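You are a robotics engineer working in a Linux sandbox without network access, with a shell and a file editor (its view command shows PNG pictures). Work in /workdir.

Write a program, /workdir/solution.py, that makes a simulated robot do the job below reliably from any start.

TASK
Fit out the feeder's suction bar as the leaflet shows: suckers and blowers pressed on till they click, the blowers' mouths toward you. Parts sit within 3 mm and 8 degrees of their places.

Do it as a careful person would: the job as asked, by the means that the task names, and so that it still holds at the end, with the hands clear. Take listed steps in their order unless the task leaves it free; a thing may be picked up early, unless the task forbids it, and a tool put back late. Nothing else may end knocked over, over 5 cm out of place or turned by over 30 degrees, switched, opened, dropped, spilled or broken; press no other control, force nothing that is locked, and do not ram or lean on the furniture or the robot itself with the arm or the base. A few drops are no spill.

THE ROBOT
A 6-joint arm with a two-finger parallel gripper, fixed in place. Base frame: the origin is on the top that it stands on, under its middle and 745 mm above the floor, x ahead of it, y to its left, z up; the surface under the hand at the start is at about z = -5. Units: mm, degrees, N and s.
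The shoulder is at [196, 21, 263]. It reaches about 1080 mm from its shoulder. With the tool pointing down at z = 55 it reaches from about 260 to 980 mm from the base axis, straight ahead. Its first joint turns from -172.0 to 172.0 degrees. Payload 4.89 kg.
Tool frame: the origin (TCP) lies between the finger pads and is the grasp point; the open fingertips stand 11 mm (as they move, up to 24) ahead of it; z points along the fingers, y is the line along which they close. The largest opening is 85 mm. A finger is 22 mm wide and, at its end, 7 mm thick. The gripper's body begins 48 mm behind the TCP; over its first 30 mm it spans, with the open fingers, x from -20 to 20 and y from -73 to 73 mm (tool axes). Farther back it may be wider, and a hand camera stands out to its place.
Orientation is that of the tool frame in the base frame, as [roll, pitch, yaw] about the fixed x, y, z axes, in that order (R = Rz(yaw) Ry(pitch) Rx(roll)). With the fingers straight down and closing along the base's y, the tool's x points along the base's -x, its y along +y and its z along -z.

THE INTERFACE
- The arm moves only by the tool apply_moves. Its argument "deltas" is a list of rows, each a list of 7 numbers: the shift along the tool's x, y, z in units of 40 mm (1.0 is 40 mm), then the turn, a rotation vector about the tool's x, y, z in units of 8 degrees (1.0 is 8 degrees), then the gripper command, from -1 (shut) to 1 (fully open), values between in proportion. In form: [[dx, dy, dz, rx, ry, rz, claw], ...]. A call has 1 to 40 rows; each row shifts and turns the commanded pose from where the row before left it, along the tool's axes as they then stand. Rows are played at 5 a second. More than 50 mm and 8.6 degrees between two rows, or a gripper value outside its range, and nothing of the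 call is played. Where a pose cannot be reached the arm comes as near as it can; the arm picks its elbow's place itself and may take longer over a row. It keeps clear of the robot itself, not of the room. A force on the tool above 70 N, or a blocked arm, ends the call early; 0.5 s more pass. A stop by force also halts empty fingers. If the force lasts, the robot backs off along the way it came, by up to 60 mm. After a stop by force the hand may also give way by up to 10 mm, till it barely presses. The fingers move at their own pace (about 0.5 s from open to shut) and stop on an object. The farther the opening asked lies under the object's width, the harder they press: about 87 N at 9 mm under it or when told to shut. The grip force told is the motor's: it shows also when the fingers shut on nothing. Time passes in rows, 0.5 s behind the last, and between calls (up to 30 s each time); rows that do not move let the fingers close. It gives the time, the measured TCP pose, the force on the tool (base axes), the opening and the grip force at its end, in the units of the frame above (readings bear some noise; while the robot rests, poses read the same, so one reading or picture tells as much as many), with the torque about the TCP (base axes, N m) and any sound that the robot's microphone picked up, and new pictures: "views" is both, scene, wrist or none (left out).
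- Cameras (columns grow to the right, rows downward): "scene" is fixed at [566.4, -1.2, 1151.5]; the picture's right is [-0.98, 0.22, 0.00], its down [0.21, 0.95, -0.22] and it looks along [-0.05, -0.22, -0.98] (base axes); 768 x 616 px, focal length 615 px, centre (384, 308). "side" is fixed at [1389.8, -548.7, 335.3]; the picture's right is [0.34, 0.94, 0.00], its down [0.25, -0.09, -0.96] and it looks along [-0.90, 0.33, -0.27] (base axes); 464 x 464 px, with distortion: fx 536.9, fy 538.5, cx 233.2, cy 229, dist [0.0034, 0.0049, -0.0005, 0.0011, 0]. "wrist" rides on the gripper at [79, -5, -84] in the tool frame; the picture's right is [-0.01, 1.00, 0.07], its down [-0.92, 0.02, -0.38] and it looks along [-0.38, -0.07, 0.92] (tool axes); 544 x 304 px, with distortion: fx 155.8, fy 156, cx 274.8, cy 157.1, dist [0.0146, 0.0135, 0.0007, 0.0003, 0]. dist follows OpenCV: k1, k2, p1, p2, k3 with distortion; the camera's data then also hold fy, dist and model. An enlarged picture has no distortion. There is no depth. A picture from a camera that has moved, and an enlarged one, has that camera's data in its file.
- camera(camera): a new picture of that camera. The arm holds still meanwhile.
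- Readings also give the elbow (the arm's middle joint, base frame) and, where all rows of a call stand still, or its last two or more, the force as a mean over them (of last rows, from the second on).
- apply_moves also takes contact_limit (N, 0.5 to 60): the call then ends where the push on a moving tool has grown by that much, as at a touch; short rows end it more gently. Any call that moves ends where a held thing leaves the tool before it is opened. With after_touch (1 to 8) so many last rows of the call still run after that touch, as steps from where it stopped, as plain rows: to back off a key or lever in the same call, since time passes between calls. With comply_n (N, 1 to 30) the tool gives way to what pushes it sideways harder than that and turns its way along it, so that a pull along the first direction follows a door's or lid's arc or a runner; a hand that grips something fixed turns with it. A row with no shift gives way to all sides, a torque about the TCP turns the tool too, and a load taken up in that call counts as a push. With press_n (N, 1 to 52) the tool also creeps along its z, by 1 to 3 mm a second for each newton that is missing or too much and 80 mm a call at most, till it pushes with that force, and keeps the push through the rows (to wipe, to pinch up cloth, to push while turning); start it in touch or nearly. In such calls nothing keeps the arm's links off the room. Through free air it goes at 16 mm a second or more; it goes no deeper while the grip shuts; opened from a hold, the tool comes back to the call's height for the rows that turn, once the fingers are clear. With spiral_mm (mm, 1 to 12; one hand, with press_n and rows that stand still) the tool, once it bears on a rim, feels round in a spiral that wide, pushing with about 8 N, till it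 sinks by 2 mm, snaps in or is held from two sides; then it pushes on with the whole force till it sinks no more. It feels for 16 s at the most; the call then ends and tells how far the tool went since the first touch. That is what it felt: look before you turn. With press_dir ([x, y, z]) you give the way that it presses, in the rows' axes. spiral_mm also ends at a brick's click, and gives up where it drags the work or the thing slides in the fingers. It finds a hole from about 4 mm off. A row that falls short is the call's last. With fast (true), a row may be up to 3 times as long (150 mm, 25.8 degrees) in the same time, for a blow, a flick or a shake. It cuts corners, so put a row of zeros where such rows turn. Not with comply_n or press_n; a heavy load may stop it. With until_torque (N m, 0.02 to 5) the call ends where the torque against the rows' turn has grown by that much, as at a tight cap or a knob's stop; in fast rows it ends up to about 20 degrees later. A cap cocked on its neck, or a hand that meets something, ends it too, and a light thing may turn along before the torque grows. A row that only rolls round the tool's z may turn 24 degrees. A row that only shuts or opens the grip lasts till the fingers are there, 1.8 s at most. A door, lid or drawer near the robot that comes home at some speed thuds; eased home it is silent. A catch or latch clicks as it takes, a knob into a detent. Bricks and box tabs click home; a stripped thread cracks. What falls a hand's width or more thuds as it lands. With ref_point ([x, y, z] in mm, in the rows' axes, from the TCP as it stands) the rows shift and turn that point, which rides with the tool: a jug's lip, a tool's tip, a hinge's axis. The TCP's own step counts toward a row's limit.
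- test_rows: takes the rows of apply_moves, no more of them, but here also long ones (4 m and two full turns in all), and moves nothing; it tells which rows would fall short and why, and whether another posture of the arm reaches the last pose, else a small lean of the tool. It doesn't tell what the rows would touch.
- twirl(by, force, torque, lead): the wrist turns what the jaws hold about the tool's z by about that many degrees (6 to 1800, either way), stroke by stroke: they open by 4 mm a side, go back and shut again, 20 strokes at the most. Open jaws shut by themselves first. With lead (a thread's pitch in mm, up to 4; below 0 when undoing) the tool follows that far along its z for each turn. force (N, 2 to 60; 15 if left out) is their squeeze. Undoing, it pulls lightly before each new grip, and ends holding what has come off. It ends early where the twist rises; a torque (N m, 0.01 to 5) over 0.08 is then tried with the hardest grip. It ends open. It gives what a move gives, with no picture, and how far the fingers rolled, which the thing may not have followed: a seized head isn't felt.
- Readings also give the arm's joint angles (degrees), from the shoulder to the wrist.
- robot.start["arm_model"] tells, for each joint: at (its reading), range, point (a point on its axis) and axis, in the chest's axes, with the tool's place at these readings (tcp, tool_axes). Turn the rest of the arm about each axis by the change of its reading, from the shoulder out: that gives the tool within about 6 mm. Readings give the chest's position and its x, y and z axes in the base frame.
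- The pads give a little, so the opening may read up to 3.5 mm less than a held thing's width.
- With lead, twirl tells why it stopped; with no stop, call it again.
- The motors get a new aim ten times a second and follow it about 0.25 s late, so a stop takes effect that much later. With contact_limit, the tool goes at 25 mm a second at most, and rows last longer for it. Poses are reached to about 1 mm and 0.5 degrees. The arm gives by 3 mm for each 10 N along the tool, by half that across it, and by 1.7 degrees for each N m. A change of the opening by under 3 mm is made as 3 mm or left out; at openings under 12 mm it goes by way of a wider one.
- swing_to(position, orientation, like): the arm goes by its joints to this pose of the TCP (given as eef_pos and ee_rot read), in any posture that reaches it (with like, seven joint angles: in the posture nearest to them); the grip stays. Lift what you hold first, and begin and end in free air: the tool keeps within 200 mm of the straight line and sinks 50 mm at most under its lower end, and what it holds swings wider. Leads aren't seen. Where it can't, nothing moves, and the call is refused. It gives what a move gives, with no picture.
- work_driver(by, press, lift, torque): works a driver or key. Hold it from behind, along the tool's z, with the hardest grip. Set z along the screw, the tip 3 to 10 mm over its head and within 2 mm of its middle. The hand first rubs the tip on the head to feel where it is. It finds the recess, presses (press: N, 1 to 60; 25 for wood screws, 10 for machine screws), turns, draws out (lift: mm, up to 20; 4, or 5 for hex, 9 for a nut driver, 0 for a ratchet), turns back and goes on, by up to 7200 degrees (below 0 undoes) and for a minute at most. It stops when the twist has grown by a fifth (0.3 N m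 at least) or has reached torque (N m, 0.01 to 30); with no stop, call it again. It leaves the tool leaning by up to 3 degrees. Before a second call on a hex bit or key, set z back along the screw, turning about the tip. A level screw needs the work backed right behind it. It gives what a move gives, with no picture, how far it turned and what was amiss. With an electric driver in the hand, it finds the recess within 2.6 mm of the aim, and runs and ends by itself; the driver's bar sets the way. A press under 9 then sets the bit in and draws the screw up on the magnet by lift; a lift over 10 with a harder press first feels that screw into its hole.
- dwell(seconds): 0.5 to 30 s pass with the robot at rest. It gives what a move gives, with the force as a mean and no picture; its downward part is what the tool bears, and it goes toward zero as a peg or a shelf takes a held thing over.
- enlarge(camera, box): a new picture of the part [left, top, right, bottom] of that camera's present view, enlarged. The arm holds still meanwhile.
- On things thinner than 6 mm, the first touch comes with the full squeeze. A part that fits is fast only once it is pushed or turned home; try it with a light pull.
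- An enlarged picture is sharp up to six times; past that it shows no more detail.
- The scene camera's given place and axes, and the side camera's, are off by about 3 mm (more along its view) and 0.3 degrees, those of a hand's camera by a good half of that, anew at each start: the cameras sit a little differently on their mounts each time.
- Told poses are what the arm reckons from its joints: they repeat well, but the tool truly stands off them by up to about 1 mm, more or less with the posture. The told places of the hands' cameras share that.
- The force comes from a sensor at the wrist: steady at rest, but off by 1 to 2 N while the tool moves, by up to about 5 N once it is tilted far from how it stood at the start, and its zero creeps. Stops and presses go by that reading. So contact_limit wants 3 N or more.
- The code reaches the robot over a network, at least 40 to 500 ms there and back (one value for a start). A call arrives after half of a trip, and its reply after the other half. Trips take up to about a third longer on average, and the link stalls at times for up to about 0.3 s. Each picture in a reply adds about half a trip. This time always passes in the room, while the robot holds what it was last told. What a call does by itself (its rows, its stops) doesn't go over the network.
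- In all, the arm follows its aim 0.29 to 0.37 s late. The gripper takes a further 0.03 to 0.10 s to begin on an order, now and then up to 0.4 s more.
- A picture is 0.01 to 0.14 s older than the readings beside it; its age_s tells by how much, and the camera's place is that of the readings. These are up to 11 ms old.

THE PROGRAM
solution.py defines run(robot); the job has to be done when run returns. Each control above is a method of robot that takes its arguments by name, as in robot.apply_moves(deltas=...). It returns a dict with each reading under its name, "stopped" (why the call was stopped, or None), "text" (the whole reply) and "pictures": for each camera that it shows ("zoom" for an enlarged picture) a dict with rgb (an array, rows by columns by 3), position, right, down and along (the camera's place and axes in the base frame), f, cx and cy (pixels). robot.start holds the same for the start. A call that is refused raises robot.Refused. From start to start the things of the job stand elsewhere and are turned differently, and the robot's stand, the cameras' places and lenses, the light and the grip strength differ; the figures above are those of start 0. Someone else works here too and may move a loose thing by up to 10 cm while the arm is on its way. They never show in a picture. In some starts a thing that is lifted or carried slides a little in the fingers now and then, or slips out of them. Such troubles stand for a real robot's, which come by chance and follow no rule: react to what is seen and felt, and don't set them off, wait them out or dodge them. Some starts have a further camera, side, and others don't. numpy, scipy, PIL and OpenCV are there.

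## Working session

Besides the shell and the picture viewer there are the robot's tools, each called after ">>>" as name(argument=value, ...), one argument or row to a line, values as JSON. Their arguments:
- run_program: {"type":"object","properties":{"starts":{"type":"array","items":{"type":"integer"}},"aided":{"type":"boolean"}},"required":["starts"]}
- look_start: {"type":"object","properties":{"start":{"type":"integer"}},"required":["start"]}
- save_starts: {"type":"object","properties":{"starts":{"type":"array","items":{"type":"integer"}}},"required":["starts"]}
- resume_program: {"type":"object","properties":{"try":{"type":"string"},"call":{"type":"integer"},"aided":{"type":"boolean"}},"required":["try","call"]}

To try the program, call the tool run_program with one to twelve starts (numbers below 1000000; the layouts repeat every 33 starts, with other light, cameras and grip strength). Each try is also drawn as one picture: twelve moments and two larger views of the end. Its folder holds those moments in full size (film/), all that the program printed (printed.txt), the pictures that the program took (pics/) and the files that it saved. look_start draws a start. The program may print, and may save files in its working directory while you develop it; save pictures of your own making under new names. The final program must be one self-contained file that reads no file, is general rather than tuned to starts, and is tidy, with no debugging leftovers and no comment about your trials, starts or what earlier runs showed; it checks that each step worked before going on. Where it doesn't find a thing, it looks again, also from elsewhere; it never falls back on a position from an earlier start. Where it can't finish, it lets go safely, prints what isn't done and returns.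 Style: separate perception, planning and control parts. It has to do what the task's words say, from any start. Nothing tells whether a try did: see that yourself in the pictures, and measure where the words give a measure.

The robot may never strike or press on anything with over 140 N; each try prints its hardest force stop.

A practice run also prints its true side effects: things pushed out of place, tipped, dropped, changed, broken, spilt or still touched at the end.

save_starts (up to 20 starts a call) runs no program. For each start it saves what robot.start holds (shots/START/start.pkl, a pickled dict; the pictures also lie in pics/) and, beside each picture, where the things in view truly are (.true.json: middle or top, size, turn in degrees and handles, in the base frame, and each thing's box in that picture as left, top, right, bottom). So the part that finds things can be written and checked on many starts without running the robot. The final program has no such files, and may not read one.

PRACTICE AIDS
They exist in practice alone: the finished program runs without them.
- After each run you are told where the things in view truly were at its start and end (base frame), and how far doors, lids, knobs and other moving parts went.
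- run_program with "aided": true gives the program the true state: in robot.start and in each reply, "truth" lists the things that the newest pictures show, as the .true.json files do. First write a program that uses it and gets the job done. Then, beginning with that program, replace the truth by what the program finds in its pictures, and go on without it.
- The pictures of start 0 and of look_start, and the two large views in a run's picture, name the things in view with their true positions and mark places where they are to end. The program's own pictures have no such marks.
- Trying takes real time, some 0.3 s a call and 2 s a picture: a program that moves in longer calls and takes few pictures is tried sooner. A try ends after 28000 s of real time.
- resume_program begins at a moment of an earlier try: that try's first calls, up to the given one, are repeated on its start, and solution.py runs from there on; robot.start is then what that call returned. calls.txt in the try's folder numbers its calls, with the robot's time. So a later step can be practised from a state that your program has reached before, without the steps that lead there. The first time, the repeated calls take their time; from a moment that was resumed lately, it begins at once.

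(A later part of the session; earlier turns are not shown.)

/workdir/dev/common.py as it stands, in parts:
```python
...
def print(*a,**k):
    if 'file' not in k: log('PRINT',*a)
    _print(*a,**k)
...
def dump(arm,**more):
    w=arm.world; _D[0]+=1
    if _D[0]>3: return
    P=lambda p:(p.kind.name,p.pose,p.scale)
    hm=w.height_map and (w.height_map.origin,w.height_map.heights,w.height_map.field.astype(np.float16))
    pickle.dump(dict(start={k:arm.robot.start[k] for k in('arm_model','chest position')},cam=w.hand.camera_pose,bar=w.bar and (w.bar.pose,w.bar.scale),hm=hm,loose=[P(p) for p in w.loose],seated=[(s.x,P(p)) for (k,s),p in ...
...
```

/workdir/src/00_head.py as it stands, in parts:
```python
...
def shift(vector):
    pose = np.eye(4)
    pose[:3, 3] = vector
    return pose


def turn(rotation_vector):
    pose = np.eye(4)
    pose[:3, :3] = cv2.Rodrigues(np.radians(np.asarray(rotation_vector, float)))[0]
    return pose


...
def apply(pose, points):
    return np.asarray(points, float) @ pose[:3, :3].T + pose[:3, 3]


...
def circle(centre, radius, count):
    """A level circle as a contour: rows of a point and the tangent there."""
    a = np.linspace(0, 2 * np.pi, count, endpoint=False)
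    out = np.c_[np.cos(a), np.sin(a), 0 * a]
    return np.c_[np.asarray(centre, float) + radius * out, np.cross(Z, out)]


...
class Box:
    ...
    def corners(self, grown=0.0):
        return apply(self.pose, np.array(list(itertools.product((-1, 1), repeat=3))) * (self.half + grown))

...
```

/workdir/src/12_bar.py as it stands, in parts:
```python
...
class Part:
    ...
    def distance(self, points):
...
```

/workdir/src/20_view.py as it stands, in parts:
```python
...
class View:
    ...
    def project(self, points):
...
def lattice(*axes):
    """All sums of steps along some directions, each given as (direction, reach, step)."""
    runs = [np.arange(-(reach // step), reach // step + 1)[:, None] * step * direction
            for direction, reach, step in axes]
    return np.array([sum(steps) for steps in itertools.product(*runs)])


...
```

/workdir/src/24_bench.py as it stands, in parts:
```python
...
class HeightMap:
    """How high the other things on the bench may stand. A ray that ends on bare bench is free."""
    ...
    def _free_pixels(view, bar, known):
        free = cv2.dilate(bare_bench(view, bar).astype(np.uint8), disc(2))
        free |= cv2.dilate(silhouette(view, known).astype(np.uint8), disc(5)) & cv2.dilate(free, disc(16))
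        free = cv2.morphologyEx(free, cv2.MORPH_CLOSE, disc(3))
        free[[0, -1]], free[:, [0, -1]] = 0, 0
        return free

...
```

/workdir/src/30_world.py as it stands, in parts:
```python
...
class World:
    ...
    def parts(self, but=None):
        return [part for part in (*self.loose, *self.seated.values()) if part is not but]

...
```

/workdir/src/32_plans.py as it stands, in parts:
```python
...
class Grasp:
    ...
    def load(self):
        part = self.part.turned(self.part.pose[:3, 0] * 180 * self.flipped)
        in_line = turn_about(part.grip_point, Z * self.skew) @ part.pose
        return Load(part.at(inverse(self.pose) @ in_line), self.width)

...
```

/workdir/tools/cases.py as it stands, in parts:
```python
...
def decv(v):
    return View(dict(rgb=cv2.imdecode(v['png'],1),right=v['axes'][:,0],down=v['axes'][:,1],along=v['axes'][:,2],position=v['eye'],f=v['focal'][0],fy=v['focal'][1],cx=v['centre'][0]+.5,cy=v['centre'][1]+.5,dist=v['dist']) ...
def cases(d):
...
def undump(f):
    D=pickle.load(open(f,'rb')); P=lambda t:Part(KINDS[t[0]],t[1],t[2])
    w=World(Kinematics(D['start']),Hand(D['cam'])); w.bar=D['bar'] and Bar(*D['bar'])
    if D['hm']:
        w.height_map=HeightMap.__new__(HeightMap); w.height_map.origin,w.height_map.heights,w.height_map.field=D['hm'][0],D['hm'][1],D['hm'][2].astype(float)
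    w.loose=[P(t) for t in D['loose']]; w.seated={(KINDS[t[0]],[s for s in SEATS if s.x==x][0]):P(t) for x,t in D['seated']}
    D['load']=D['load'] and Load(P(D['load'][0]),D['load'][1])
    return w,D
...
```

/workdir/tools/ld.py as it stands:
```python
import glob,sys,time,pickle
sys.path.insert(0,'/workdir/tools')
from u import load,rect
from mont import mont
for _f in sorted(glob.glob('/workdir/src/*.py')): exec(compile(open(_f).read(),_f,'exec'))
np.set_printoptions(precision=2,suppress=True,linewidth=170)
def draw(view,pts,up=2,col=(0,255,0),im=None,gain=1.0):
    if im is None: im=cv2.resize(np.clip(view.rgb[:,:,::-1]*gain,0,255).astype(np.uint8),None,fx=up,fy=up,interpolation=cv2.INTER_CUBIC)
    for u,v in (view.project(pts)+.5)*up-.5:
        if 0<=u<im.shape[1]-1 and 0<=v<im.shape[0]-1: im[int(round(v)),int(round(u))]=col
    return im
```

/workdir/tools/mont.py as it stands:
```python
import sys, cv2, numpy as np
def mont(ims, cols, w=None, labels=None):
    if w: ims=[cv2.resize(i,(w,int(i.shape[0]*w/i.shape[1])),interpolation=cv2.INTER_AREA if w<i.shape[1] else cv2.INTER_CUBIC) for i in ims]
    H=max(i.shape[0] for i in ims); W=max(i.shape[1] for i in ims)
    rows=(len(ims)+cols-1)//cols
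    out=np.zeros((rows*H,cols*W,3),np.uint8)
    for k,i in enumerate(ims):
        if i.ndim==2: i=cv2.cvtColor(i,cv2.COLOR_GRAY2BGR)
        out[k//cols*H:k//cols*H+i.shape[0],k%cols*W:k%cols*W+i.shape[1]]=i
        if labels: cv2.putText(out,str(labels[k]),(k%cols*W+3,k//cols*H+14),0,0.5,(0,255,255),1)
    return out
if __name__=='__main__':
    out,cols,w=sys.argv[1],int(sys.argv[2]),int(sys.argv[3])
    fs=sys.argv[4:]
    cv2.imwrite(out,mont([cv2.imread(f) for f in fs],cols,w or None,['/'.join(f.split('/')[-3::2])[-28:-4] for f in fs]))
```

>>> run_program(
  starts=[132,138,144,145,151,165,171,177,184,217,250,134],
  aided=true,
)

```text
start 132: the program ran to its end; ended at 73 s after 49 calls; force stops 0; side effects: none; picture: runs/056_start132/film.png
truly, at the start (base frame, mm): long brass sleeve middle [531.0, -80.0, 8.0], turned -132.0 degrees; short steel sleeve middle [798.0, -338.0, 3.0], turned -162.0 degrees; long brass sleeve middle [112.0, -311.0, 8.0], turned 65.0 degrees; short steel sleeve middle [934.0, -396.0, 3.0], turned -165.0 degrees; big black sucker middle [629.0, -336.0, 6.0], turned -65.0 degrees; small blue sucker middle [488.0, -339.0, 6.0], turned 119.0 degrees; red blower middle [541.0, -192.0, 4.0], turned -32.0 degrees; big black sucker middle [336.0, -355.0, 6.0], turned 108.0 degrees; small blue sucker middle [366.0, -296.0, 6.0], turned -114.0 degrees; red blower middle [471.0, -105.0, 4.0], turned -7.0 degrees; feeder spares pack middle [77.0, -571.0, 25.0], turned -179.0 degrees; drilled block middle [261.0, -407.0, 4.0], turned 148.0 degrees
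truly, at the end (base frame, mm): long brass sleeve middle [531.0, -80.0, 8.0], turned -132.0 degrees; short steel sleeve middle [798.0, -338.0, 3.0], turned -162.0 degrees; long brass sleeve middle [112.0, -311.0, 8.0], turned 65.0 degrees; short steel sleeve middle [934.0, -396.0, 3.0], turned -165.0 degrees; big black sucker middle [629.0, -336.0, 6.0], turned -65.0 degrees; small blue sucker middle [488.0, -339.0, 6.0], turned 119.0 degrees; red blower middle [541.0, -192.0, 4.0], turned -32.0 degrees; big black sucker middle [336.0, -355.0, 6.0], turned 108.0 degrees; small blue sucker middle [366.0, -296.0, 6.0], turned -114.0 degrees; red blower middle [471.0, -105.0, 4.0], turned -7.0 degrees; spray bottle middle [791.0, -96.0, 130.0], turned 10.0 degrees; drilled block middle [261.0, -407.0, 4.0], turned 148.0 degrees; leaflet middle [666.0, -576.0, 129.0], turned -169.0 degrees
10

start 138: the program ran to its end; ended at 77 s after 46 calls; force stops 0; side effects: none; picture: runs/056_start138/film.png
truly, at the start (base frame, mm): long brass sleeve middle [771.0, 435.0, 10.0], turned 74.0 degrees; short steel sleeve middle [331.0, -198.0, 5.0], turned 32.0 degrees; long brass sleeve middle [338.0, 51.0, 10.0], turned -106.0 degrees; short steel sleeve middle [232.0, 148.0, 5.0], turned -114.0 degrees; big black sucker middle [557.0, 1.0, 8.0], turned 49.0 degrees; small blue sucker middle [802.0, 179.0, 8.0], turned -70.0 degrees; red blower middle [415.0, -221.0, 6.0], turned 61.0 degrees; big black sucker middle [501.0, 247.0, 8.0], turned 180.0 degrees; small blue sucker middle [941.0, 233.0, 8.0], turned 36.0 degrees; red blower middle [473.0, -182.0, 6.0], turned -107.0 degrees; leaflet middle [862.0, -63.0, 138.0], turned -140.0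 degrees; drilled block middle [431.0, -106.0, 17.0], turned -166.0 degrees
truly, at the end (base frame, mm): long brass sleeve middle [771.0, 435.0, 10.0], turned 74.0 degrees; short steel sleeve middle [331.0, -198.0, 5.0], turned 32.0 degrees; long brass sleeve middle [338.0, 51.0, 10.0], turned -106.0 degrees; short steel sleeve middle [232.0, 148.0, 5.0], turned -114.0 degrees; big black sucker middle [557.0, 1.0, 8.0], turned 49.0 degrees; small blue sucker middle [802.0, 179.0, 8.0], turned -70.0 degrees; red blower middle [415.0, -221.0, 6.0], turned 61.0 degrees; big black sucker middle [501.0, 247.0, 8.0], turned 180.0 degrees; small blue sucker middle [941.0, 233.0, 8.0], turned 36.0 degrees; red blower middle [473.0, -182.0, 6.0], turned -107.0 degrees; drilled block middle [431.0, -106.0, 17.0], turned -166.0 degrees; leaflet middle [862.0, -63.0, 138.0], turned -140.0 degrees; steel pile corner middle [526.0, 467.0, 132.0], turned 81.0 degrees
10

start 144: the program ran to its end; ended at 106 s after 64 calls; force stops 0; side effects: none; picture: runs/056_start144/film.png
truly, at the start (base frame, mm): long brass sleeve middle [1004.0, -38.0, 3.0], turned 165.0 degrees; short steel sleeve middle [731.0, 51.0, -1.0], turned -21.0 degrees; long brass sleeve middle [364.0, -125.0, 3.0], turned 113.0 degrees; short steel sleeve middle [231.0, -285.0, -1.0], turned -90.0 degrees; big black sucker middle [960.0, 54.0, 1.0], turned -42.0 degrees; small blue sucker middle [479.0, -247.0, 1.0], turned 153.0 degrees; red blower middle [848.0, 38.0, -1.0], turned -81.0 degrees; big black sucker middle [737.0, -118.0, 1.0], turned -174.0 degrees; small blue sucker middle [504.0, -178.0, 1.0], turned -169.0 degrees; red blower middle [595.0, 12.0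, -1.0], turned 2.0 degrees; leaflet middle [617.0, 195.0, 120.0], turned 19.0 degrees; drier bottle middle [309.0, 35.0, 102.0], turned -11.0 degrees; drilled block middle [837.0, 93.0, 0.0], turned 14.0 degrees
truly, at the end (base frame, mm): long brass sleeve middle [1004.0, -38.0, 3.0], turned 165.0 degrees; short steel sleeve middle [731.0, 51.0, -1.0], turned -21.0 degrees; long brass sleeve middle [364.0, -125.0, 3.0], turned 113.0 degrees; short steel sleeve middle [231.0, -285.0, -1.0], turned -90.0 degrees; big black sucker middle [960.0, 54.0, 1.0], turned -42.0 degrees; small blue sucker middle [479.0, -247.0, 1.0], turned 153.0 degrees; red blower middle [848.0, 38.0, -1.0], turned -81.0 degrees; big black sucker middle [737.0, -118.0, 1.0], turned -174.0 degrees; small blue sucker middle [504.0, -178.0, 1.0], turned -169.0 degrees; red blower middle [595.0, 12.0, -1.0], turned 2.0 degrees; leaflet middle [617.0, 195.0, 120.0], turned 19.0 degrees; drier bottle middle [309.0, 35.0, 102.0], turned -11.0 degrees
10

start 145: the program ran to its end; ended at 96 s after 68 calls; force stops 0; side effects: none; picture: runs/056_start145/film.png
truly, at the start (base frame, mm): 
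truly, at the end (base frame, mm): long brass sleeve middle [281.0, -412.0, 7.0], turned 76.0 degrees; short steel sleeve middle [40.0, -532.0, 3.0], turned 12.0 degrees; long brass sleeve middle [466.0, -395.0, 7.0], turned -102.0 degrees; short steel sleeve middle [43.0, -452.0, 3.0], turned -95.0 degrees; big black sucker middle [538.0, -730.0, 6.0], turned 91.0 degrees; small blue sucker middle [164.0, -470.0, 6.0], turned 30.0 degrees; red blower middle [133.0, -354.0, 4.0], turned -86.0 degrees; big black sucker middle [349.0, -599.0, 6.0], turned -84.0 degrees; small blue sucker middle [213.0, -552.0, 6.0], turned 110.0 degrees; red blower middle [-119.0, -406.0, 4.0], turned 27.0 degrees; leaflet middle [28.0, -764.0, 137.0], turned 139.0 degrees
10

start 151: the program ran to its end; ended at 75 s after 48 calls; force stops 0; side effects: none; picture: runs/056_start151/film.png
truly, at the start (base frame, mm): long brass sleeve middle [549.0, -99.0, 9.0], turned 84.0 degrees; short steel sleeve middle [373.0, -255.0, 4.0], turned -103.0 degrees; long brass sleeve middle [857.0, -107.0, 9.0], turned -133.0 degrees; short steel sleeve middle [291.0, -54.0, 4.0], turned 11.0 degrees; big black sucker middle [981.0, -126.0, 7.0], turned 34.0 degrees; small blue sucker middle [500.0, -4.0, 7.0], turned -136.0 degrees; red blower middle [557.0, -253.0, 5.0], turned 0.0 degrees; big black sucker middle [775.0, -58.0, 7.0], turned -119.0 degrees; small blue sucker middle [265.0, -213.0, 7.0], turned -101.0 degrees; red blower middle [490.0, -135.0, 5.0], turned -143.0 degrees; drilled block middle [255.0, -309.0, 15.0], turned -173.0 degrees; feeder spares pack middle [105.0, -578.0, 24.0], turned -176.0 degrees; leaflet middle [654.0, -486.0, 138.0], turned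 -175.0 degrees
truly, at the end (base frame, mm): long brass sleeve middle [549.0, -99.0, 9.0], turned 84.0 degrees; short steel sleeve middle [373.0, -255.0, 4.0], turned -103.0 degrees; long brass sleeve middle [857.0, -107.0, 9.0], turned -133.0 degrees; short steel sleeve middle [291.0, -54.0, 4.0], turned 11.0 degrees; big black sucker middle [981.0, -126.0, 7.0], turned 34.0 degrees; small blue sucker middle [500.0, -4.0, 7.0], turned -136.0 degrees; red blower middle [557.0, -253.0, 5.0], turned 0.0 degrees; big black sucker middle [775.0, -58.0, 7.0], turned -119.0 degrees; small blue sucker middle [265.0, -213.0, 7.0], turned -101.0 degrees; red blower middle [490.0, -135.0, 5.0], turned -143.0 degrees; drilled block middle [255.0, -309.0, 15.0], turned -173.0 degrees
10

start 165: the program ran to its end; ended at 77 s after 56 calls; force stops 0; side effects: none; picture: runs/056_start165/film.png
truly, at the start (base frame, mm): long brass sleeve middle [531.0, -81.0, 8.0], turned -132.0 degrees; short steel sleeve middle [798.0, -338.0, 3.0], turned -162.0 degrees; long brass sleeve middle [112.0, -311.0, 8.0], turned 65.0 degrees; short steel sleeve middle [934.0, -396.0, 3.0], turned -165.0 degrees; big black sucker middle [629.0, -336.0, 6.0], turned -65.0 degrees; small blue sucker middle [488.0, -339.0, 6.0], turned 119.0 degrees; red blower middle [541.0, -192.0, 4.0], turned -32.0 degrees; big black sucker middle [336.0, -355.0, 6.0], turned 108.0 degrees; small blue sucker middle [366.0, -296.0, 6.0], turned -114.0 degrees; red blower middle [471.0, -104.0, 4.0], turned -9.0 degrees; spray bottle middle [791.0, -96.0, 130.0], turned 10.0 degrees
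truly, at the end (base frame, mm): long brass sleeve middle [531.0, -81.0, 8.0], turned -132.0 degrees; short steel sleeve middle [798.0, -338.0, 3.0], turned -162.0 degrees; long brass sleeve middle [112.0, -311.0, 8.0], turned 65.0 degrees; short steel sleeve middle [934.0, -396.0, 3.0], turned -165.0 degrees; big black sucker middle [629.0, -336.0, 6.0], turned -65.0 degrees; small blue sucker middle [488.0, -339.0, 6.0], turned 119.0 degrees; red blower middle [541.0, -192.0, 4.0], turned -32.0 degrees; big black sucker middle [336.0, -355.0, 6.0], turned 108.0 degrees; small blue sucker middle [366.0, -296.0, 6.0], turned -114.0 degrees; red blower middle [471.0, -104.0, 4.0], turned -9.0 degrees; drilled block middle [261.0, -407.0, 4.0], turned 148.0 degrees
10

start 171: the program ran to its end; ended at 67 s after 51 calls; force stops 0; side effects: none; picture: runs/056_start171/film.png
truly, at the start (base frame, mm): long brass sleeve middle [771.0, 435.0, 10.0], turned 74.0 degrees; short steel sleeve middle [331.0, -198.0, 5.0], turned 32.0 degrees; long brass sleeve middle [338.0, 51.0, 10.0], turned -106.0 degrees; short steel sleeve middle [232.0, 148.0, 5.0], turned -114.0 degrees; big black sucker middle [557.0, 1.0, 8.0], turned 49.0 degrees; small blue sucker middle [802.0, 179.0, 8.0], turned -70.0 degrees; red blower middle [412.0, -221.0, 6.0], turned 57.0 degrees; big black sucker middle [501.0, 247.0, 8.0], turned 180.0 degrees; small blue sucker middle [941.0, 233.0, 8.0], turned 36.0 degrees; red blower middle [475.0, -177.0, 6.0], turned -108.0 degrees; drilled block middle [431.0, -106.0, 17.0], turned -166.0 degrees; steel pile corner middle [526.0, 467.0, 132.0], turned 81.0 degrees
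truly, at the end (base frame, mm): long brass sleeve middle [771.0, 435.0, 10.0], turned 74.0 degrees; short steel sleeve middle [331.0, -198.0, 5.0], turned 32.0 degrees; long brass sleeve middle [338.0, 51.0, 10.0], turned -106.0 degrees; short steel sleeve middle [232.0, 148.0, 5.0], turned -114.0 degrees; big black sucker middle [557.0, 1.0, 8.0], turned 49.0 degrees; small blue sucker middle [802.0, 179.0, 8.0], turned -70.0 degrees; red blower middle [412.0, -221.0, 6.0], turned 57.0 degrees; big black sucker middle [501.0, 247.0, 8.0], turned 180.0 degrees; small blue sucker middle [941.0, 233.0, 8.0], turned 36.0 degrees; red blower middle [475.0, -177.0, 6.0], turned -108.0 degrees; drilled block middle [431.0, -106.0, 17.0], turned -166.0 degrees; leaflet middle [862.0, -63.0, 138.0], turned -140.0 degrees; steel pile corner middle [526.0, 467.0, 132.0], turned 81.0 degrees
10

start 177: the program ran to its end; ended at 77 s after 47 calls; force stops 0; side effects: none; picture: runs/056_start177/film.png
truly, at the start (base frame, mm): long brass sleeve middle [1004.0, -38.0, 3.0], turned 165.0 degrees; short steel sleeve middle [731.0, 51.0, -1.0], turned -21.0 degrees; long brass sleeve middle [364.0, -125.0, 3.0], turned 113.0 degrees; short steel sleeve middle [231.0, -285.0, -1.0], turned -90.0 degrees; big black sucker middle [960.0, 54.0, 1.0], turned -42.0 degrees; small blue sucker middle [479.0, -247.0, 1.0], turned 153.0 degrees; red blower middle [846.0, 39.0, -1.0], turned -77.0 degrees; big black sucker middle [737.0, -118.0, 1.0], turned -174.0 degrees; small blue sucker middle [503.0, -178.0, 1.0], turned -169.0 degrees; red blower middle [594.0, 12.0, -1.0], turned 3.0 degrees; leaflet middle [617.0, 195.0, 120.0], turned 19.0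 degrees; drier bottle middle [309.0, 35.0, 102.0], turned -11.0 degrees
truly, at the end (base frame, mm): long brass sleeve middle [1004.0, -38.0, 3.0], turned 165.0 degrees; short steel sleeve middle [731.0, 51.0, -1.0], turned -21.0 degrees; long brass sleeve middle [364.0, -125.0, 3.0], turned 113.0 degrees; short steel sleeve middle [231.0, -285.0, -1.0], turned -90.0 degrees; big black sucker middle [960.0, 54.0, 1.0], turned -42.0 degrees; small blue sucker middle [479.0, -247.0, 1.0], turned 153.0 degrees; red blower middle [846.0, 39.0, -1.0], turned -77.0 degrees; big black sucker middle [737.0, -118.0, 1.0], turned -174.0 degrees; small blue sucker middle [503.0, -178.0, 1.0], turned -169.0 degrees; red blower middle [594.0, 12.0, -1.0], turned 3.0 degrees; leaflet middle [617.0, 195.0, 120.0], turned 19.0 degrees; drier bottle middle [309.0, 35.0, 102.0], turned -11.0 degrees; drilled block middle [837.0, 93.0, 0.0], turned 14.0 degrees
10

start 184: the program ran to its end; ended at 65 s after 47 calls; force stops 0; side effects: none; picture: runs/056_start184/film.png
truly, at the start (base frame, mm): long brass sleeve middle [549.0, -99.0, 9.0], turned 84.0 degrees; short steel sleeve middle [373.0, -255.0, 4.0], turned -103.0 degrees; long brass sleeve middle [857.0, -107.0, 9.0], turned -133.0 degrees; short steel sleeve middle [291.0, -54.0, 4.0], turned 11.0 degrees; big black sucker middle [981.0, -126.0, 7.0], turned 34.0 degrees; small blue sucker middle [500.0, -4.0, 7.0], turned -136.0 degrees; red blower middle [553.0, -254.0, 5.0], turned 0.0 degrees; big black sucker middle [775.0, -58.0, 7.0], turned -119.0 degrees; small blue sucker middle [265.0, -213.0, 7.0], turned -101.0 degrees; red blower middle [491.0, -133.0, 5.0], turned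 -140.0 degrees; spray bottle middle [790.0, -241.0, 131.0], turned 65.0 degrees; fountain additive bottle middle [697.0, 85.0, 147.0], turned -166.0 degrees; leaflet middle [654.0, -486.0, 138.0], turned -175.0 degrees
truly, at the end (base frame, mm): long brass sleeve middle [549.0, -99.0, 9.0], turned 84.0 degrees; short steel sleeve middle [373.0, -255.0, 4.0], turned -103.0 degrees; long brass sleeve middle [857.0, -107.0, 9.0], turned -133.0 degrees; short steel sleeve middle [291.0, -54.0, 4.0], turned 11.0 degrees; big black sucker middle [981.0, -126.0, 7.0], turned 34.0 degrees; small blue sucker middle [500.0, -4.0, 7.0], turned -136.0 degrees; red blower middle [553.0, -254.0, 5.0], turned 0.0 degrees; big black sucker middle [775.0, -58.0, 7.0], turned -119.0 degrees; small blue sucker middle [265.0, -213.0, 7.0], turned -101.0 degrees; red blower middle [491.0, -133.0, 5.0], turned -140.0 degrees; spray bottle middle [790.0, -241.0, 131.0], turned 65.0 degrees; fountain additive bottle middle [697.0, 85.0, 147.0], turned -166.0 degrees; leaflet middle [654.0, -486.0, 138.0], turned -175.0 degrees; drilled block middle [255.0, -309.0, 15.0], turned -173.0 degrees
10

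start 217: the program ran to its end; ended at 67 s after 45 calls; force stops 0; side effects: none; picture: runs/056_start217/film.png
truly, at the start (base frame, mm): long brass sleeve middle [549.0, -99.0, 9.0], turned 84.0 degrees; short steel sleeve middle [373.0, -255.0, 4.0], turned -103.0 degrees; long brass sleeve middle [857.0, -107.0, 9.0], turned -133.0 degrees; short steel sleeve middle [291.0, -54.0, 4.0], turned 11.0 degrees; big black sucker middle [981.0, -126.0, 7.0], turned 34.0 degrees; small blue sucker middle [500.0, -4.0, 7.0], turned -136.0 degrees; red blower middle [555.0, -253.0, 5.0], turned 0.0 degrees; big black sucker middle [775.0, -58.0, 7.0], turned -119.0 degrees; small blue sucker middle [265.0, -213.0, 7.0], turned -101.0 degrees; red blower middle [489.0, -135.0, 5.0], turned -143.0 degrees; drilled block middle [255.0, -309.0, 15.0], turned -173.0 degrees; feeder spares pack middle [105.0, -578.0, 24.0], turned -176.0 degrees
truly, at the end (base frame, mm): long brass sleeve middle [549.0, -99.0, 9.0], turned 84.0 degrees; short steel sleeve middle [373.0, -255.0, 4.0], turned -103.0 degrees; long brass sleeve middle [857.0, -107.0, 9.0], turned -133.0 degrees; short steel sleeve middle [291.0, -54.0, 4.0], turned 11.0 degrees; big black sucker middle [981.0, -126.0, 7.0], turned 34.0 degrees; small blue sucker middle [500.0, -4.0, 7.0], turned -136.0 degrees; red blower middle [555.0, -253.0, 5.0], turned 0.0 degrees; big black sucker middle [775.0, -58.0, 7.0], turned -119.0 degrees; small blue sucker middle [265.0, -213.0, 7.0], turned -101.0 degrees; red blower middle [489.0, -135.0, 5.0], turned -143.0 degrees; drilled block middle [255.0, -309.0, 15.0], turned -173.0 degrees
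10

start 250: the program ran to its end; ended at 67 s after 52 calls; force stops 0; side effects: none; picture: runs/056_start250/film.png
truly, at the start (base frame, mm): long brass sleeve middle [549.0, -99.0, 9.0], turned 84.0 degrees; short steel sleeve middle [373.0, -255.0, 4.0], turned -103.0 degrees; long brass sleeve middle [857.0, -107.0, 9.0], turned -133.0 degrees; short steel sleeve middle [291.0, -54.0, 4.0], turned 11.0 degrees; big black sucker middle [981.0, -126.0, 7.0], turned 34.0 degrees; small blue sucker middle [500.0, -4.0, 7.0], turned -136.0 degrees; red blower middle [556.0, -255.0, 5.0], turned 5.0 degrees; big black sucker middle [775.0, -58.0, 7.0], turned -119.0 degrees; small blue sucker middle [265.0, -213.0, 7.0], turned -101.0 degrees; red blower middle [486.0, -133.0, 5.0], turned -132.0 degrees; leaflet middle [654.0, -486.0, 138.0], turned -175.0 degrees; drilled block middle [255.0, -309.0, 15.0], turned -173.0 degrees; spray bottle middle [790.0, -241.0, 131.0], turned 65.0 degrees
truly, at the end (base frame, mm): long brass sleeve middle [549.0, -99.0, 9.0], turned 84.0 degrees; short steel sleeve middle [373.0, -255.0, 4.0], turned -103.0 degrees; long brass sleeve middle [857.0, -107.0, 9.0], turned -133.0 degrees; short steel sleeve middle [291.0, -54.0, 4.0], turned 11.0 degrees; big black sucker middle [981.0, -126.0, 7.0], turned 34.0 degrees; small blue sucker middle [500.0, -4.0, 7.0], turned -136.0 degrees; red blower middle [556.0, -255.0, 5.0], turned 5.0 degrees; big black sucker middle [775.0, -58.0, 7.0], turned -119.0 degrees; small blue sucker middle [265.0, -213.0, 7.0], turned -101.0 degrees; red blower middle [486.0, -133.0, 5.0], turned -132.0 degrees; drilled block middle [255.0, -309.0, 15.0], turned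 -173.0 degrees
10

start 134: the program ran to its end; ended at 102 s after 58 calls; force stops 0; side effects: none; picture: runs/056_start134/film.png
truly, at the start (base frame, mm): long brass sleeve middle [446.0, -590.0, 9.0], turned 73.0 degrees; short steel sleeve middle [109.0, -411.0, 4.0], turned 69.0 degrees; long brass sleeve middle [593.0, -514.0, 9.0], turned 150.0 degrees; short steel sleeve middle [108.0, -546.0, 4.0], turned 30.0 degrees; big black sucker middle [217.0, -624.0, 7.0], turned 54.0 degrees; small blue sucker middle [322.0, -479.0, 7.0], turned -66.0 degrees; red blower middle [280.0, -357.0, 5.0], turned 52.0 degrees; big black sucker middle [497.0, -689.0, 7.0], turned -61.0 degrees; small blue sucker middle [169.0, -564.0, 7.0], turned -153.0 degrees; red blower middle [295.0, -273.0, 5.0], turned -102.0 degrees; leather ink dabber middle [473.0, -418.0, 46.0], turned 96.0 degrees
truly, at the end (base frame, mm): long brass sleeve middle [446.0, -590.0, 9.0], turned 73.0 degrees; short steel sleeve middle [109.0, -411.0, 4.0], turned 69.0 degrees; long brass sleeve middle [593.0, -514.0, 9.0], turned 150.0 degrees; short steel sleeve middle [108.0, -546.0, 4.0], turned 30.0 degrees; big black sucker middle [217.0, -624.0, 7.0], turned 54.0 degrees; small blue sucker middle [322.0, -479.0, 7.0], turned -66.0 degrees; red blower middle [280.0, -357.0, 5.0], turned 52.0 degrees; big black sucker middle [497.0, -689.0, 7.0], turned -61.0 degrees; small blue sucker middle [169.0, -564.0, 7.0], turned -153.0 degrees; red blower middle [295.0, -273.0, 5.0], turned -102.0 degrees; drilled block middle [-80.0, -403.0, 5.0], turned 170.0 degrees
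10
```

```bash
cd /workdir; export OMP_NUM_THREADS=1; cat > tools/pool.py <<'E'
import pickle,glob,json,re
P={}
def add(l,T):
    for t in T:
        if not any(k in t['name'] for k in('sucker','sleeve','blower')): P.setdefault(l,{}).setdefault(t['name'],t)
for f in glob.glob('shots/*/pics/*.true.json'): add(int(f.split('/')[1]),json.load(open(f))['things'])
for f in sorted(glob.glob('runs/*/cases.pkl')):
    l=int(re.search(r'start(\d+)',f).group(1))%33
    with open(f,'rb') as h:
        for _ in range(15):
            try: add(l,pickle.load(h)[-1])
            except EOFError: break
pickle.dump(P,open('/tmp/pool.pkl','wb'))
for l in sorted(P):
    print(l,[(n,t['centre'],t['size'],t['yaw']) for n,t in P[l].items() if n not in('drilled block','feeder spares pack','leaflet')], 'leaflet' in P[l])
print(P[0]['leaflet'])
E
python3 tools/pool.py
```

```text
0 [('spray bottle', [791.0, -96.0, 130.0], [111.0, 58.0, 270.0], 10.0)] True
1 [('drier bottle', [168.0, 626.0, 103.0], [80.0, 80.0, 221.0], -65.0), ('spray powder carton', [711.0, 143.0, 92.0], [140.0, 100.0, 200.0], -148.0)] True
2 [('leather ink dabber', [472.0, -420.0, 46.0], [56.0, 56.0, 100.0], 96.0), ('fountain additive bottle', [760.0, -567.0, 147.0], [129.0, 129.0, 302.0], 140.0)] True
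3 [] True
5 [] True
6 [('steel pile corner', [526.0, 467.0, 132.0], [120.0, 94.0, 270.0], 81.0), ('tall can with yellow ink', [853.0, 570.0, 73.0], [114.0, 114.0, 152.0], -12.0), ('drier bottle', [1032.0, 385.0, 108.0], [80.0, 80.0, 221.0], -157.0)] True
7 [] True
9 [] True
10 [('tall can with yellow ink', [205.0, -874.0, 67.0], [114.0, 114.0, 152.0], 75.0)] True
11 [] True
12 [('drier bottle', [309.0, 35.0, 102.0], [80.0, 80.0, 221.0], -11.0), ('steel pile corner', [1020.0, -239.0, 126.0], [120.0, 94.0, 270.0], -143.0)] True
14 [] True
15 [] True
16 [] True
17 [('vacuum flask', [869.0, -389.0, 131.0], [76.0, 76.0, 265.0], -35.0)] True
18 [] True
19 [('spray bottle', [790.0, -241.0, 131.0], [111.0, 58.0, 270.0], 65.0), ('fountain additive bottle', [697.0, 85.0, 147.0], [129.0, 129.0, 302.0], -166.0)] True
{'name': 'leaflet', 'centre': [666.0, -576.0, 129.0], 'size': [424.0, 195.0, 268.0], 'yaw': -169.0, 'tilt': 0, 'foot_top_z': [-5.0, 263.0]}
```

```bash
cd /workdir; export OMP_NUM_THREADS=1; cat > tools/mapeval.py <<'E'
import sys,glob,re,time
exec(open('/workdir/tools/ld.py').read())
exec(open('/workdir/tools/cases.py').read())
np.set_printoptions(precision=0,suppress=True,linewidth=250)
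POOL=pickle.load(open('/tmp/pool.pkl','rb'))
def shape(t):
    a,b,h=t['size']; n=t['name']
    ring=lambda rx,ry,zs:[(rx*np.cos(q),ry*np.sin(q),z) for z in zs for q in np.arange(0,6.2,0.785)]
    if n=='spray bottle': p=ring(8,8,range(10,260,20))+[(x,0,255) for x in range(-45,46,15)]
    elif 'bottle' in n: p=ring(a*.48,b*.48,np.arange(10,h*.66,20))+ring(15,15,[h*.8,h-3])
    elif 'can' in n or 'flask' in n: p=ring(a*.47,b*.47,np.linspace(10,h-3,6))
    elif 'carton' in n: p=[(x*a/2,y*b/2,z) for x in(-1,0,1) for y in(-1,0,1) for z in(10,h/2,h)]
    elif 'corner' in n: p=[(x*a/2,y*b/2,z) for x,y in CORNER for z in(10,h/2,h-3)]
    elif 'dabber' in n: p=ring(8,8,range(10,100,20))
    else: return None
    return apply(shift(np.array(t['centre'])-Z*h/2)@turn(Z*t['yaw']),np.array(p,float))
CORNER=[(-1,1),(-1,0),(-1,-1),(0,-1),(1,-1)]
def dumps():
    for f in sorted(glob.glob('runs/*/dump1.pkl')):
        r,s=map(int,re.search(r'(\d+)_start(\d+)',f).groups())
        if r in(36,37,54,55,56) or r>56: yield f,s%33
def one(fl):
    f,l=fl
    w,D=undump(f)
    if 'views' not in D: return '',0,0
    views=[decv(v) for v in D['views']]; t0=time.process_time()
    h=w.height_map if 'old' in sys.argv else HeightMap(views,w.bar,w.parts(),w.kinematics.root)
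    out=[]; bad=0
    for n,t in POOL.get(l,{}).items():
        p=shape(t)
        if p is not None:
            p[:,2]+=w.bar.bench_level-t['foot_top_z'][0]
            d=h.distance(p); out.append('%s %.0f'%(n[:10],d.max())); bad+=max(d.max()-8,0)
    room=np.mean([np.minimum(h.distance(p.middle+np.array([[0,0,30],[0,0,100],[0,0,200.]])),(60,110,110)).mean() for p in w.loose])
    spots=apply(w.bar.pose,lattice((X,450,10),(Y,200,10))); ij=np.round((spots-h.origin)[:,:2]/10).astype(int)
    vol=h.heights[ij[:,0],ij[:,1]].mean()
    return '%s L%d vol %.1f room %.0f %s %.0fs'%(f.split('/')[1],l,vol,room,', '.join(out),time.process_time()-t0),vol,bad
if __name__=='__main__':
    from multiprocessing import Pool
    sel=[d for d in dumps() if 'all' in sys.argv or d[1] in(0,1,2,6,10,12,17,19)]
    with Pool(2) as p: R=p.map(one,sel,1)
    for r in R: print(r[0])
    print('vol %.1f bad %.0f'%(np.mean([r[1] for r in R]),np.sum([r[2] for r in R])))
E
cat > /tmp/a.py <<'E'
__name__='x'
exec(open('/workdir/tools/mapeval.py').read())
for f in ('runs/056_start171/dump1.pkl','runs/056_start138/dump1.pkl','runs/054_start72/dump1.pkl'):
    w,D=undump(f); t=POOL[6]['steel pile corner']
    g=np.array([[(x,y,0) for x in range(-70,71,10)] for y in range(-57,58,19)],float)
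    p=apply(shift(np.array(t['centre']))@turn(Z*t['yaw']),g.reshape(-1,3)); ij=np.round((p-w.height_map.origin)[:,:2]/10).astype(int)
    print((w.height_map.heights[ij[:,0],ij[:,1]]/10).astype(int).reshape(g.shape[:2]))
E
python3 /tmp/a.py; python3 tools/mapeval.py old
```

```text
[[ 0  0  0  0  0  0  0  0  0  0  0  0  0  0  0]
 [ 0  0  0  0  0  0  0  0  0  0  0  0 27 27 26]
 [ 0  0  0  0  0  0  0  0  0  0 28 27 27 26 26]
 [ 0  0  0  0  0  0  0  0  0  0  0 28 27 27 26]
 [ 0  0  0  0  0  0  0  0  0 29 28 28 27 27 26]
 [ 0  0 11 11 10  9  8  0  0 29 28 27 27 26 26]
 [ 0  0  0 10 10  7  7  0  0 18  0  0 16 15 14]]
[[ 0  0  0  0  0  0  0  0  0  0  0  0  0  0 18]
 [ 0  0  0  0  0  0  0  0  0  0  0  0  0 27 24]
 [ 0  0  0  0  0  0  0  0  0  0 29 28 27 25 21]
 [ 0  0  0  0  0  0  0  0  0  0 30 29 28 26 22]
 [ 0  0  0  0  0  0  0  0  0  0  0  0  0 13 13]
 [ 0  0  0  0  0  0  0  0  0  0  0  0  0  0  0]
 [ 0  0  0  0  0  0  0  0  0  0  0  0  0  0  0]]
[[ 0  0  0  0  0  0  0  0  0  0  0  0  0  0  0]
 [ 0  0  0  0  0  0  0  0  0  0  0  8  6 28 27]
 [ 0  0  0  0  0  0  0  0  0 31 30 29 28 27 33]
 [ 0  0  0  0  0  0  0  0 32 31 33 29 33 33 33]
 [ 0  0  0  0  2  3 33 33 33 33 33 33 33 33 33]
 [ 0 18 33 33 33 33 33 33 33 33 33 33 33 33 33]
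 [ 0  0 33 33 33 33 33 33 33 33 33 33  0 33 33]]
036_start34 L1 vol 1.9 room 87 drier bott -1, spray powd 4 0s
036_start35 L2 vol 2.2 room 83 leather in -6, fountain a 40 0s
036_start39 L6 vol 2.0 room 90 steel pile 82, tall can w 3, drier bott 10 0s
037_start43 L10 vol 3.2 room 88 tall can w 2 0s
037_start67 L1 vol 1.4 room 92 drier bott -0, spray powd 8 0s
037_start68 L2 vol 1.3 room 92 leather in -7, fountain a 51 0s
054_start43 L10 vol 3.2 room 88 tall can w 2 0s
054_start66 L0 vol 3.5 room 92 spray bott 23 0s
054_start72 L6 vol 1.6 room 90 steel pile 76, tall can w 0, drier bott 4 0s
054_start76 L10 vol 1.8 room 89 tall can w 72 0s
054_start78 L12 vol 10.4 room 89 drier bott 11, steel pile 89 0s
055_start100 L1 vol 1.2 room 91 drier bott 0, spray powd 10 0s
055_start101 L2 vol 2.5 room 89 leather in -6, fountain a 37 0s
055_start43 L10 vol 3.2 room 88 tall can w 2 0s
055_start78 L12 vol 10.5 room 89 drier bott 11, steel pile 89 0s
055_start83 L17 vol 5.8 room 89 vacuum fla 2 0s
055_start85 L19 vol 1.7 room 92 spray bott 187, fountain a 93 0s
056_start132 L0 vol 4.1 room 93 spray bott 22 0s
056_start134 L2 vol 1.5 room 88 leather in -5, fountain a 35 0s
056_start138 L6 vol 1.8 room 89 steel pile 94, tall can w 3, drier bott -2 0s
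056_start144 L12 vol 8.0 room 91 drier bott 10, steel pile 67 0s
056_start151 L19 vol 3.4 room 92 spray bott 32, fountain a 135 0s
056_start165 L0 vol 4.7 room 92 spray bott 11 0s
056_start171 L6 vol 0.9 room 92 steel pile 85, tall can w 4, drier bott 2 0s
056_start177 L12 vol 8.8 room 90 drier bott 11, steel pile 62 0s
056_start184 L19 vol 1.8 room 92 spray bott 199, fountain a 4 0s
056_start217 L19 vol 5.2 room 90 spray bott 29, fountain a -3 0s
056_start250 L19 vol 5.5 room 90 spray bott 31, fountain a -0 0s
vol 3.7 bad 1471
```

```bash
cd /workdir; export OMP_NUM_THREADS=1; sed -i 's/^CORNER=.*/CORNER=[(-1,1),(0,1),(1,1),(1,0),(1,-1)]/' tools/mapeval.py; cat > tools/masks.py <<'E'
__name__='x'
exec(open('/workdir/tools/mapeval.py').read())
rows=[]
for a in sys.argv[1:]:
    d,key=a.split(':'); l=int(d.split('start')[1])%33
    w,D=undump('runs/%s/dump1.pkl'%d); t=[t for n,t in POOL[l].items() if key in n][0]; p=shape(t)
    known=[box.corners() for box in w.bar.boxes]+[q.points for q in w.loose]; row=[]
    for k in (1,5,6,7,8,9):
        tile=np.zeros((280,280,3),np.uint8)
        if k<len(D['views']):
            v=decv(D['views'][k]); px=v.project(p); ok=np.all((px>0)&(px<v.size),1)
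            if ok.sum()>1:
                im=np.uint8(np.clip(v.rgb[:,:,::-1]*(110/v.rgb.mean()),0,255))
                m=np.uint8(HeightMap._free_pixels(copy(v),w.bar,known)>0)
                c=(px[ok].max(0)+px[ok].min(0))/2; h=np.ptp(px[ok],axis=0).max()/2+25; up=140/h
                M=np.array([[up,0,140-c[0]*up],[0,up,140-c[1]*up]])
                tile=cv2.warpAffine(im,M,(280,280)); m=cv2.warpAffine(m,M,(280,280))
                cv2.drawContours(tile,cv2.findContours(m,cv2.RETR_LIST,cv2.CHAIN_APPROX_NONE)[0],-1,(255,0,255),1)
                for q in px: cv2.circle(tile,tuple(int(x) for x in M@np.r_[q,1]),1,(0,0,255),-1)
        row.append(tile)
    rows.append(np.hstack(row))
cv2.imwrite('/tmp/m.png',np.vstack(rows))
E
python3 tools/masks.py 056_start138:corner 056_start171:corner 056_start144:corner 056_start151:fount 054_start76:can 056_start134:fount
```

```text
(no output)
```

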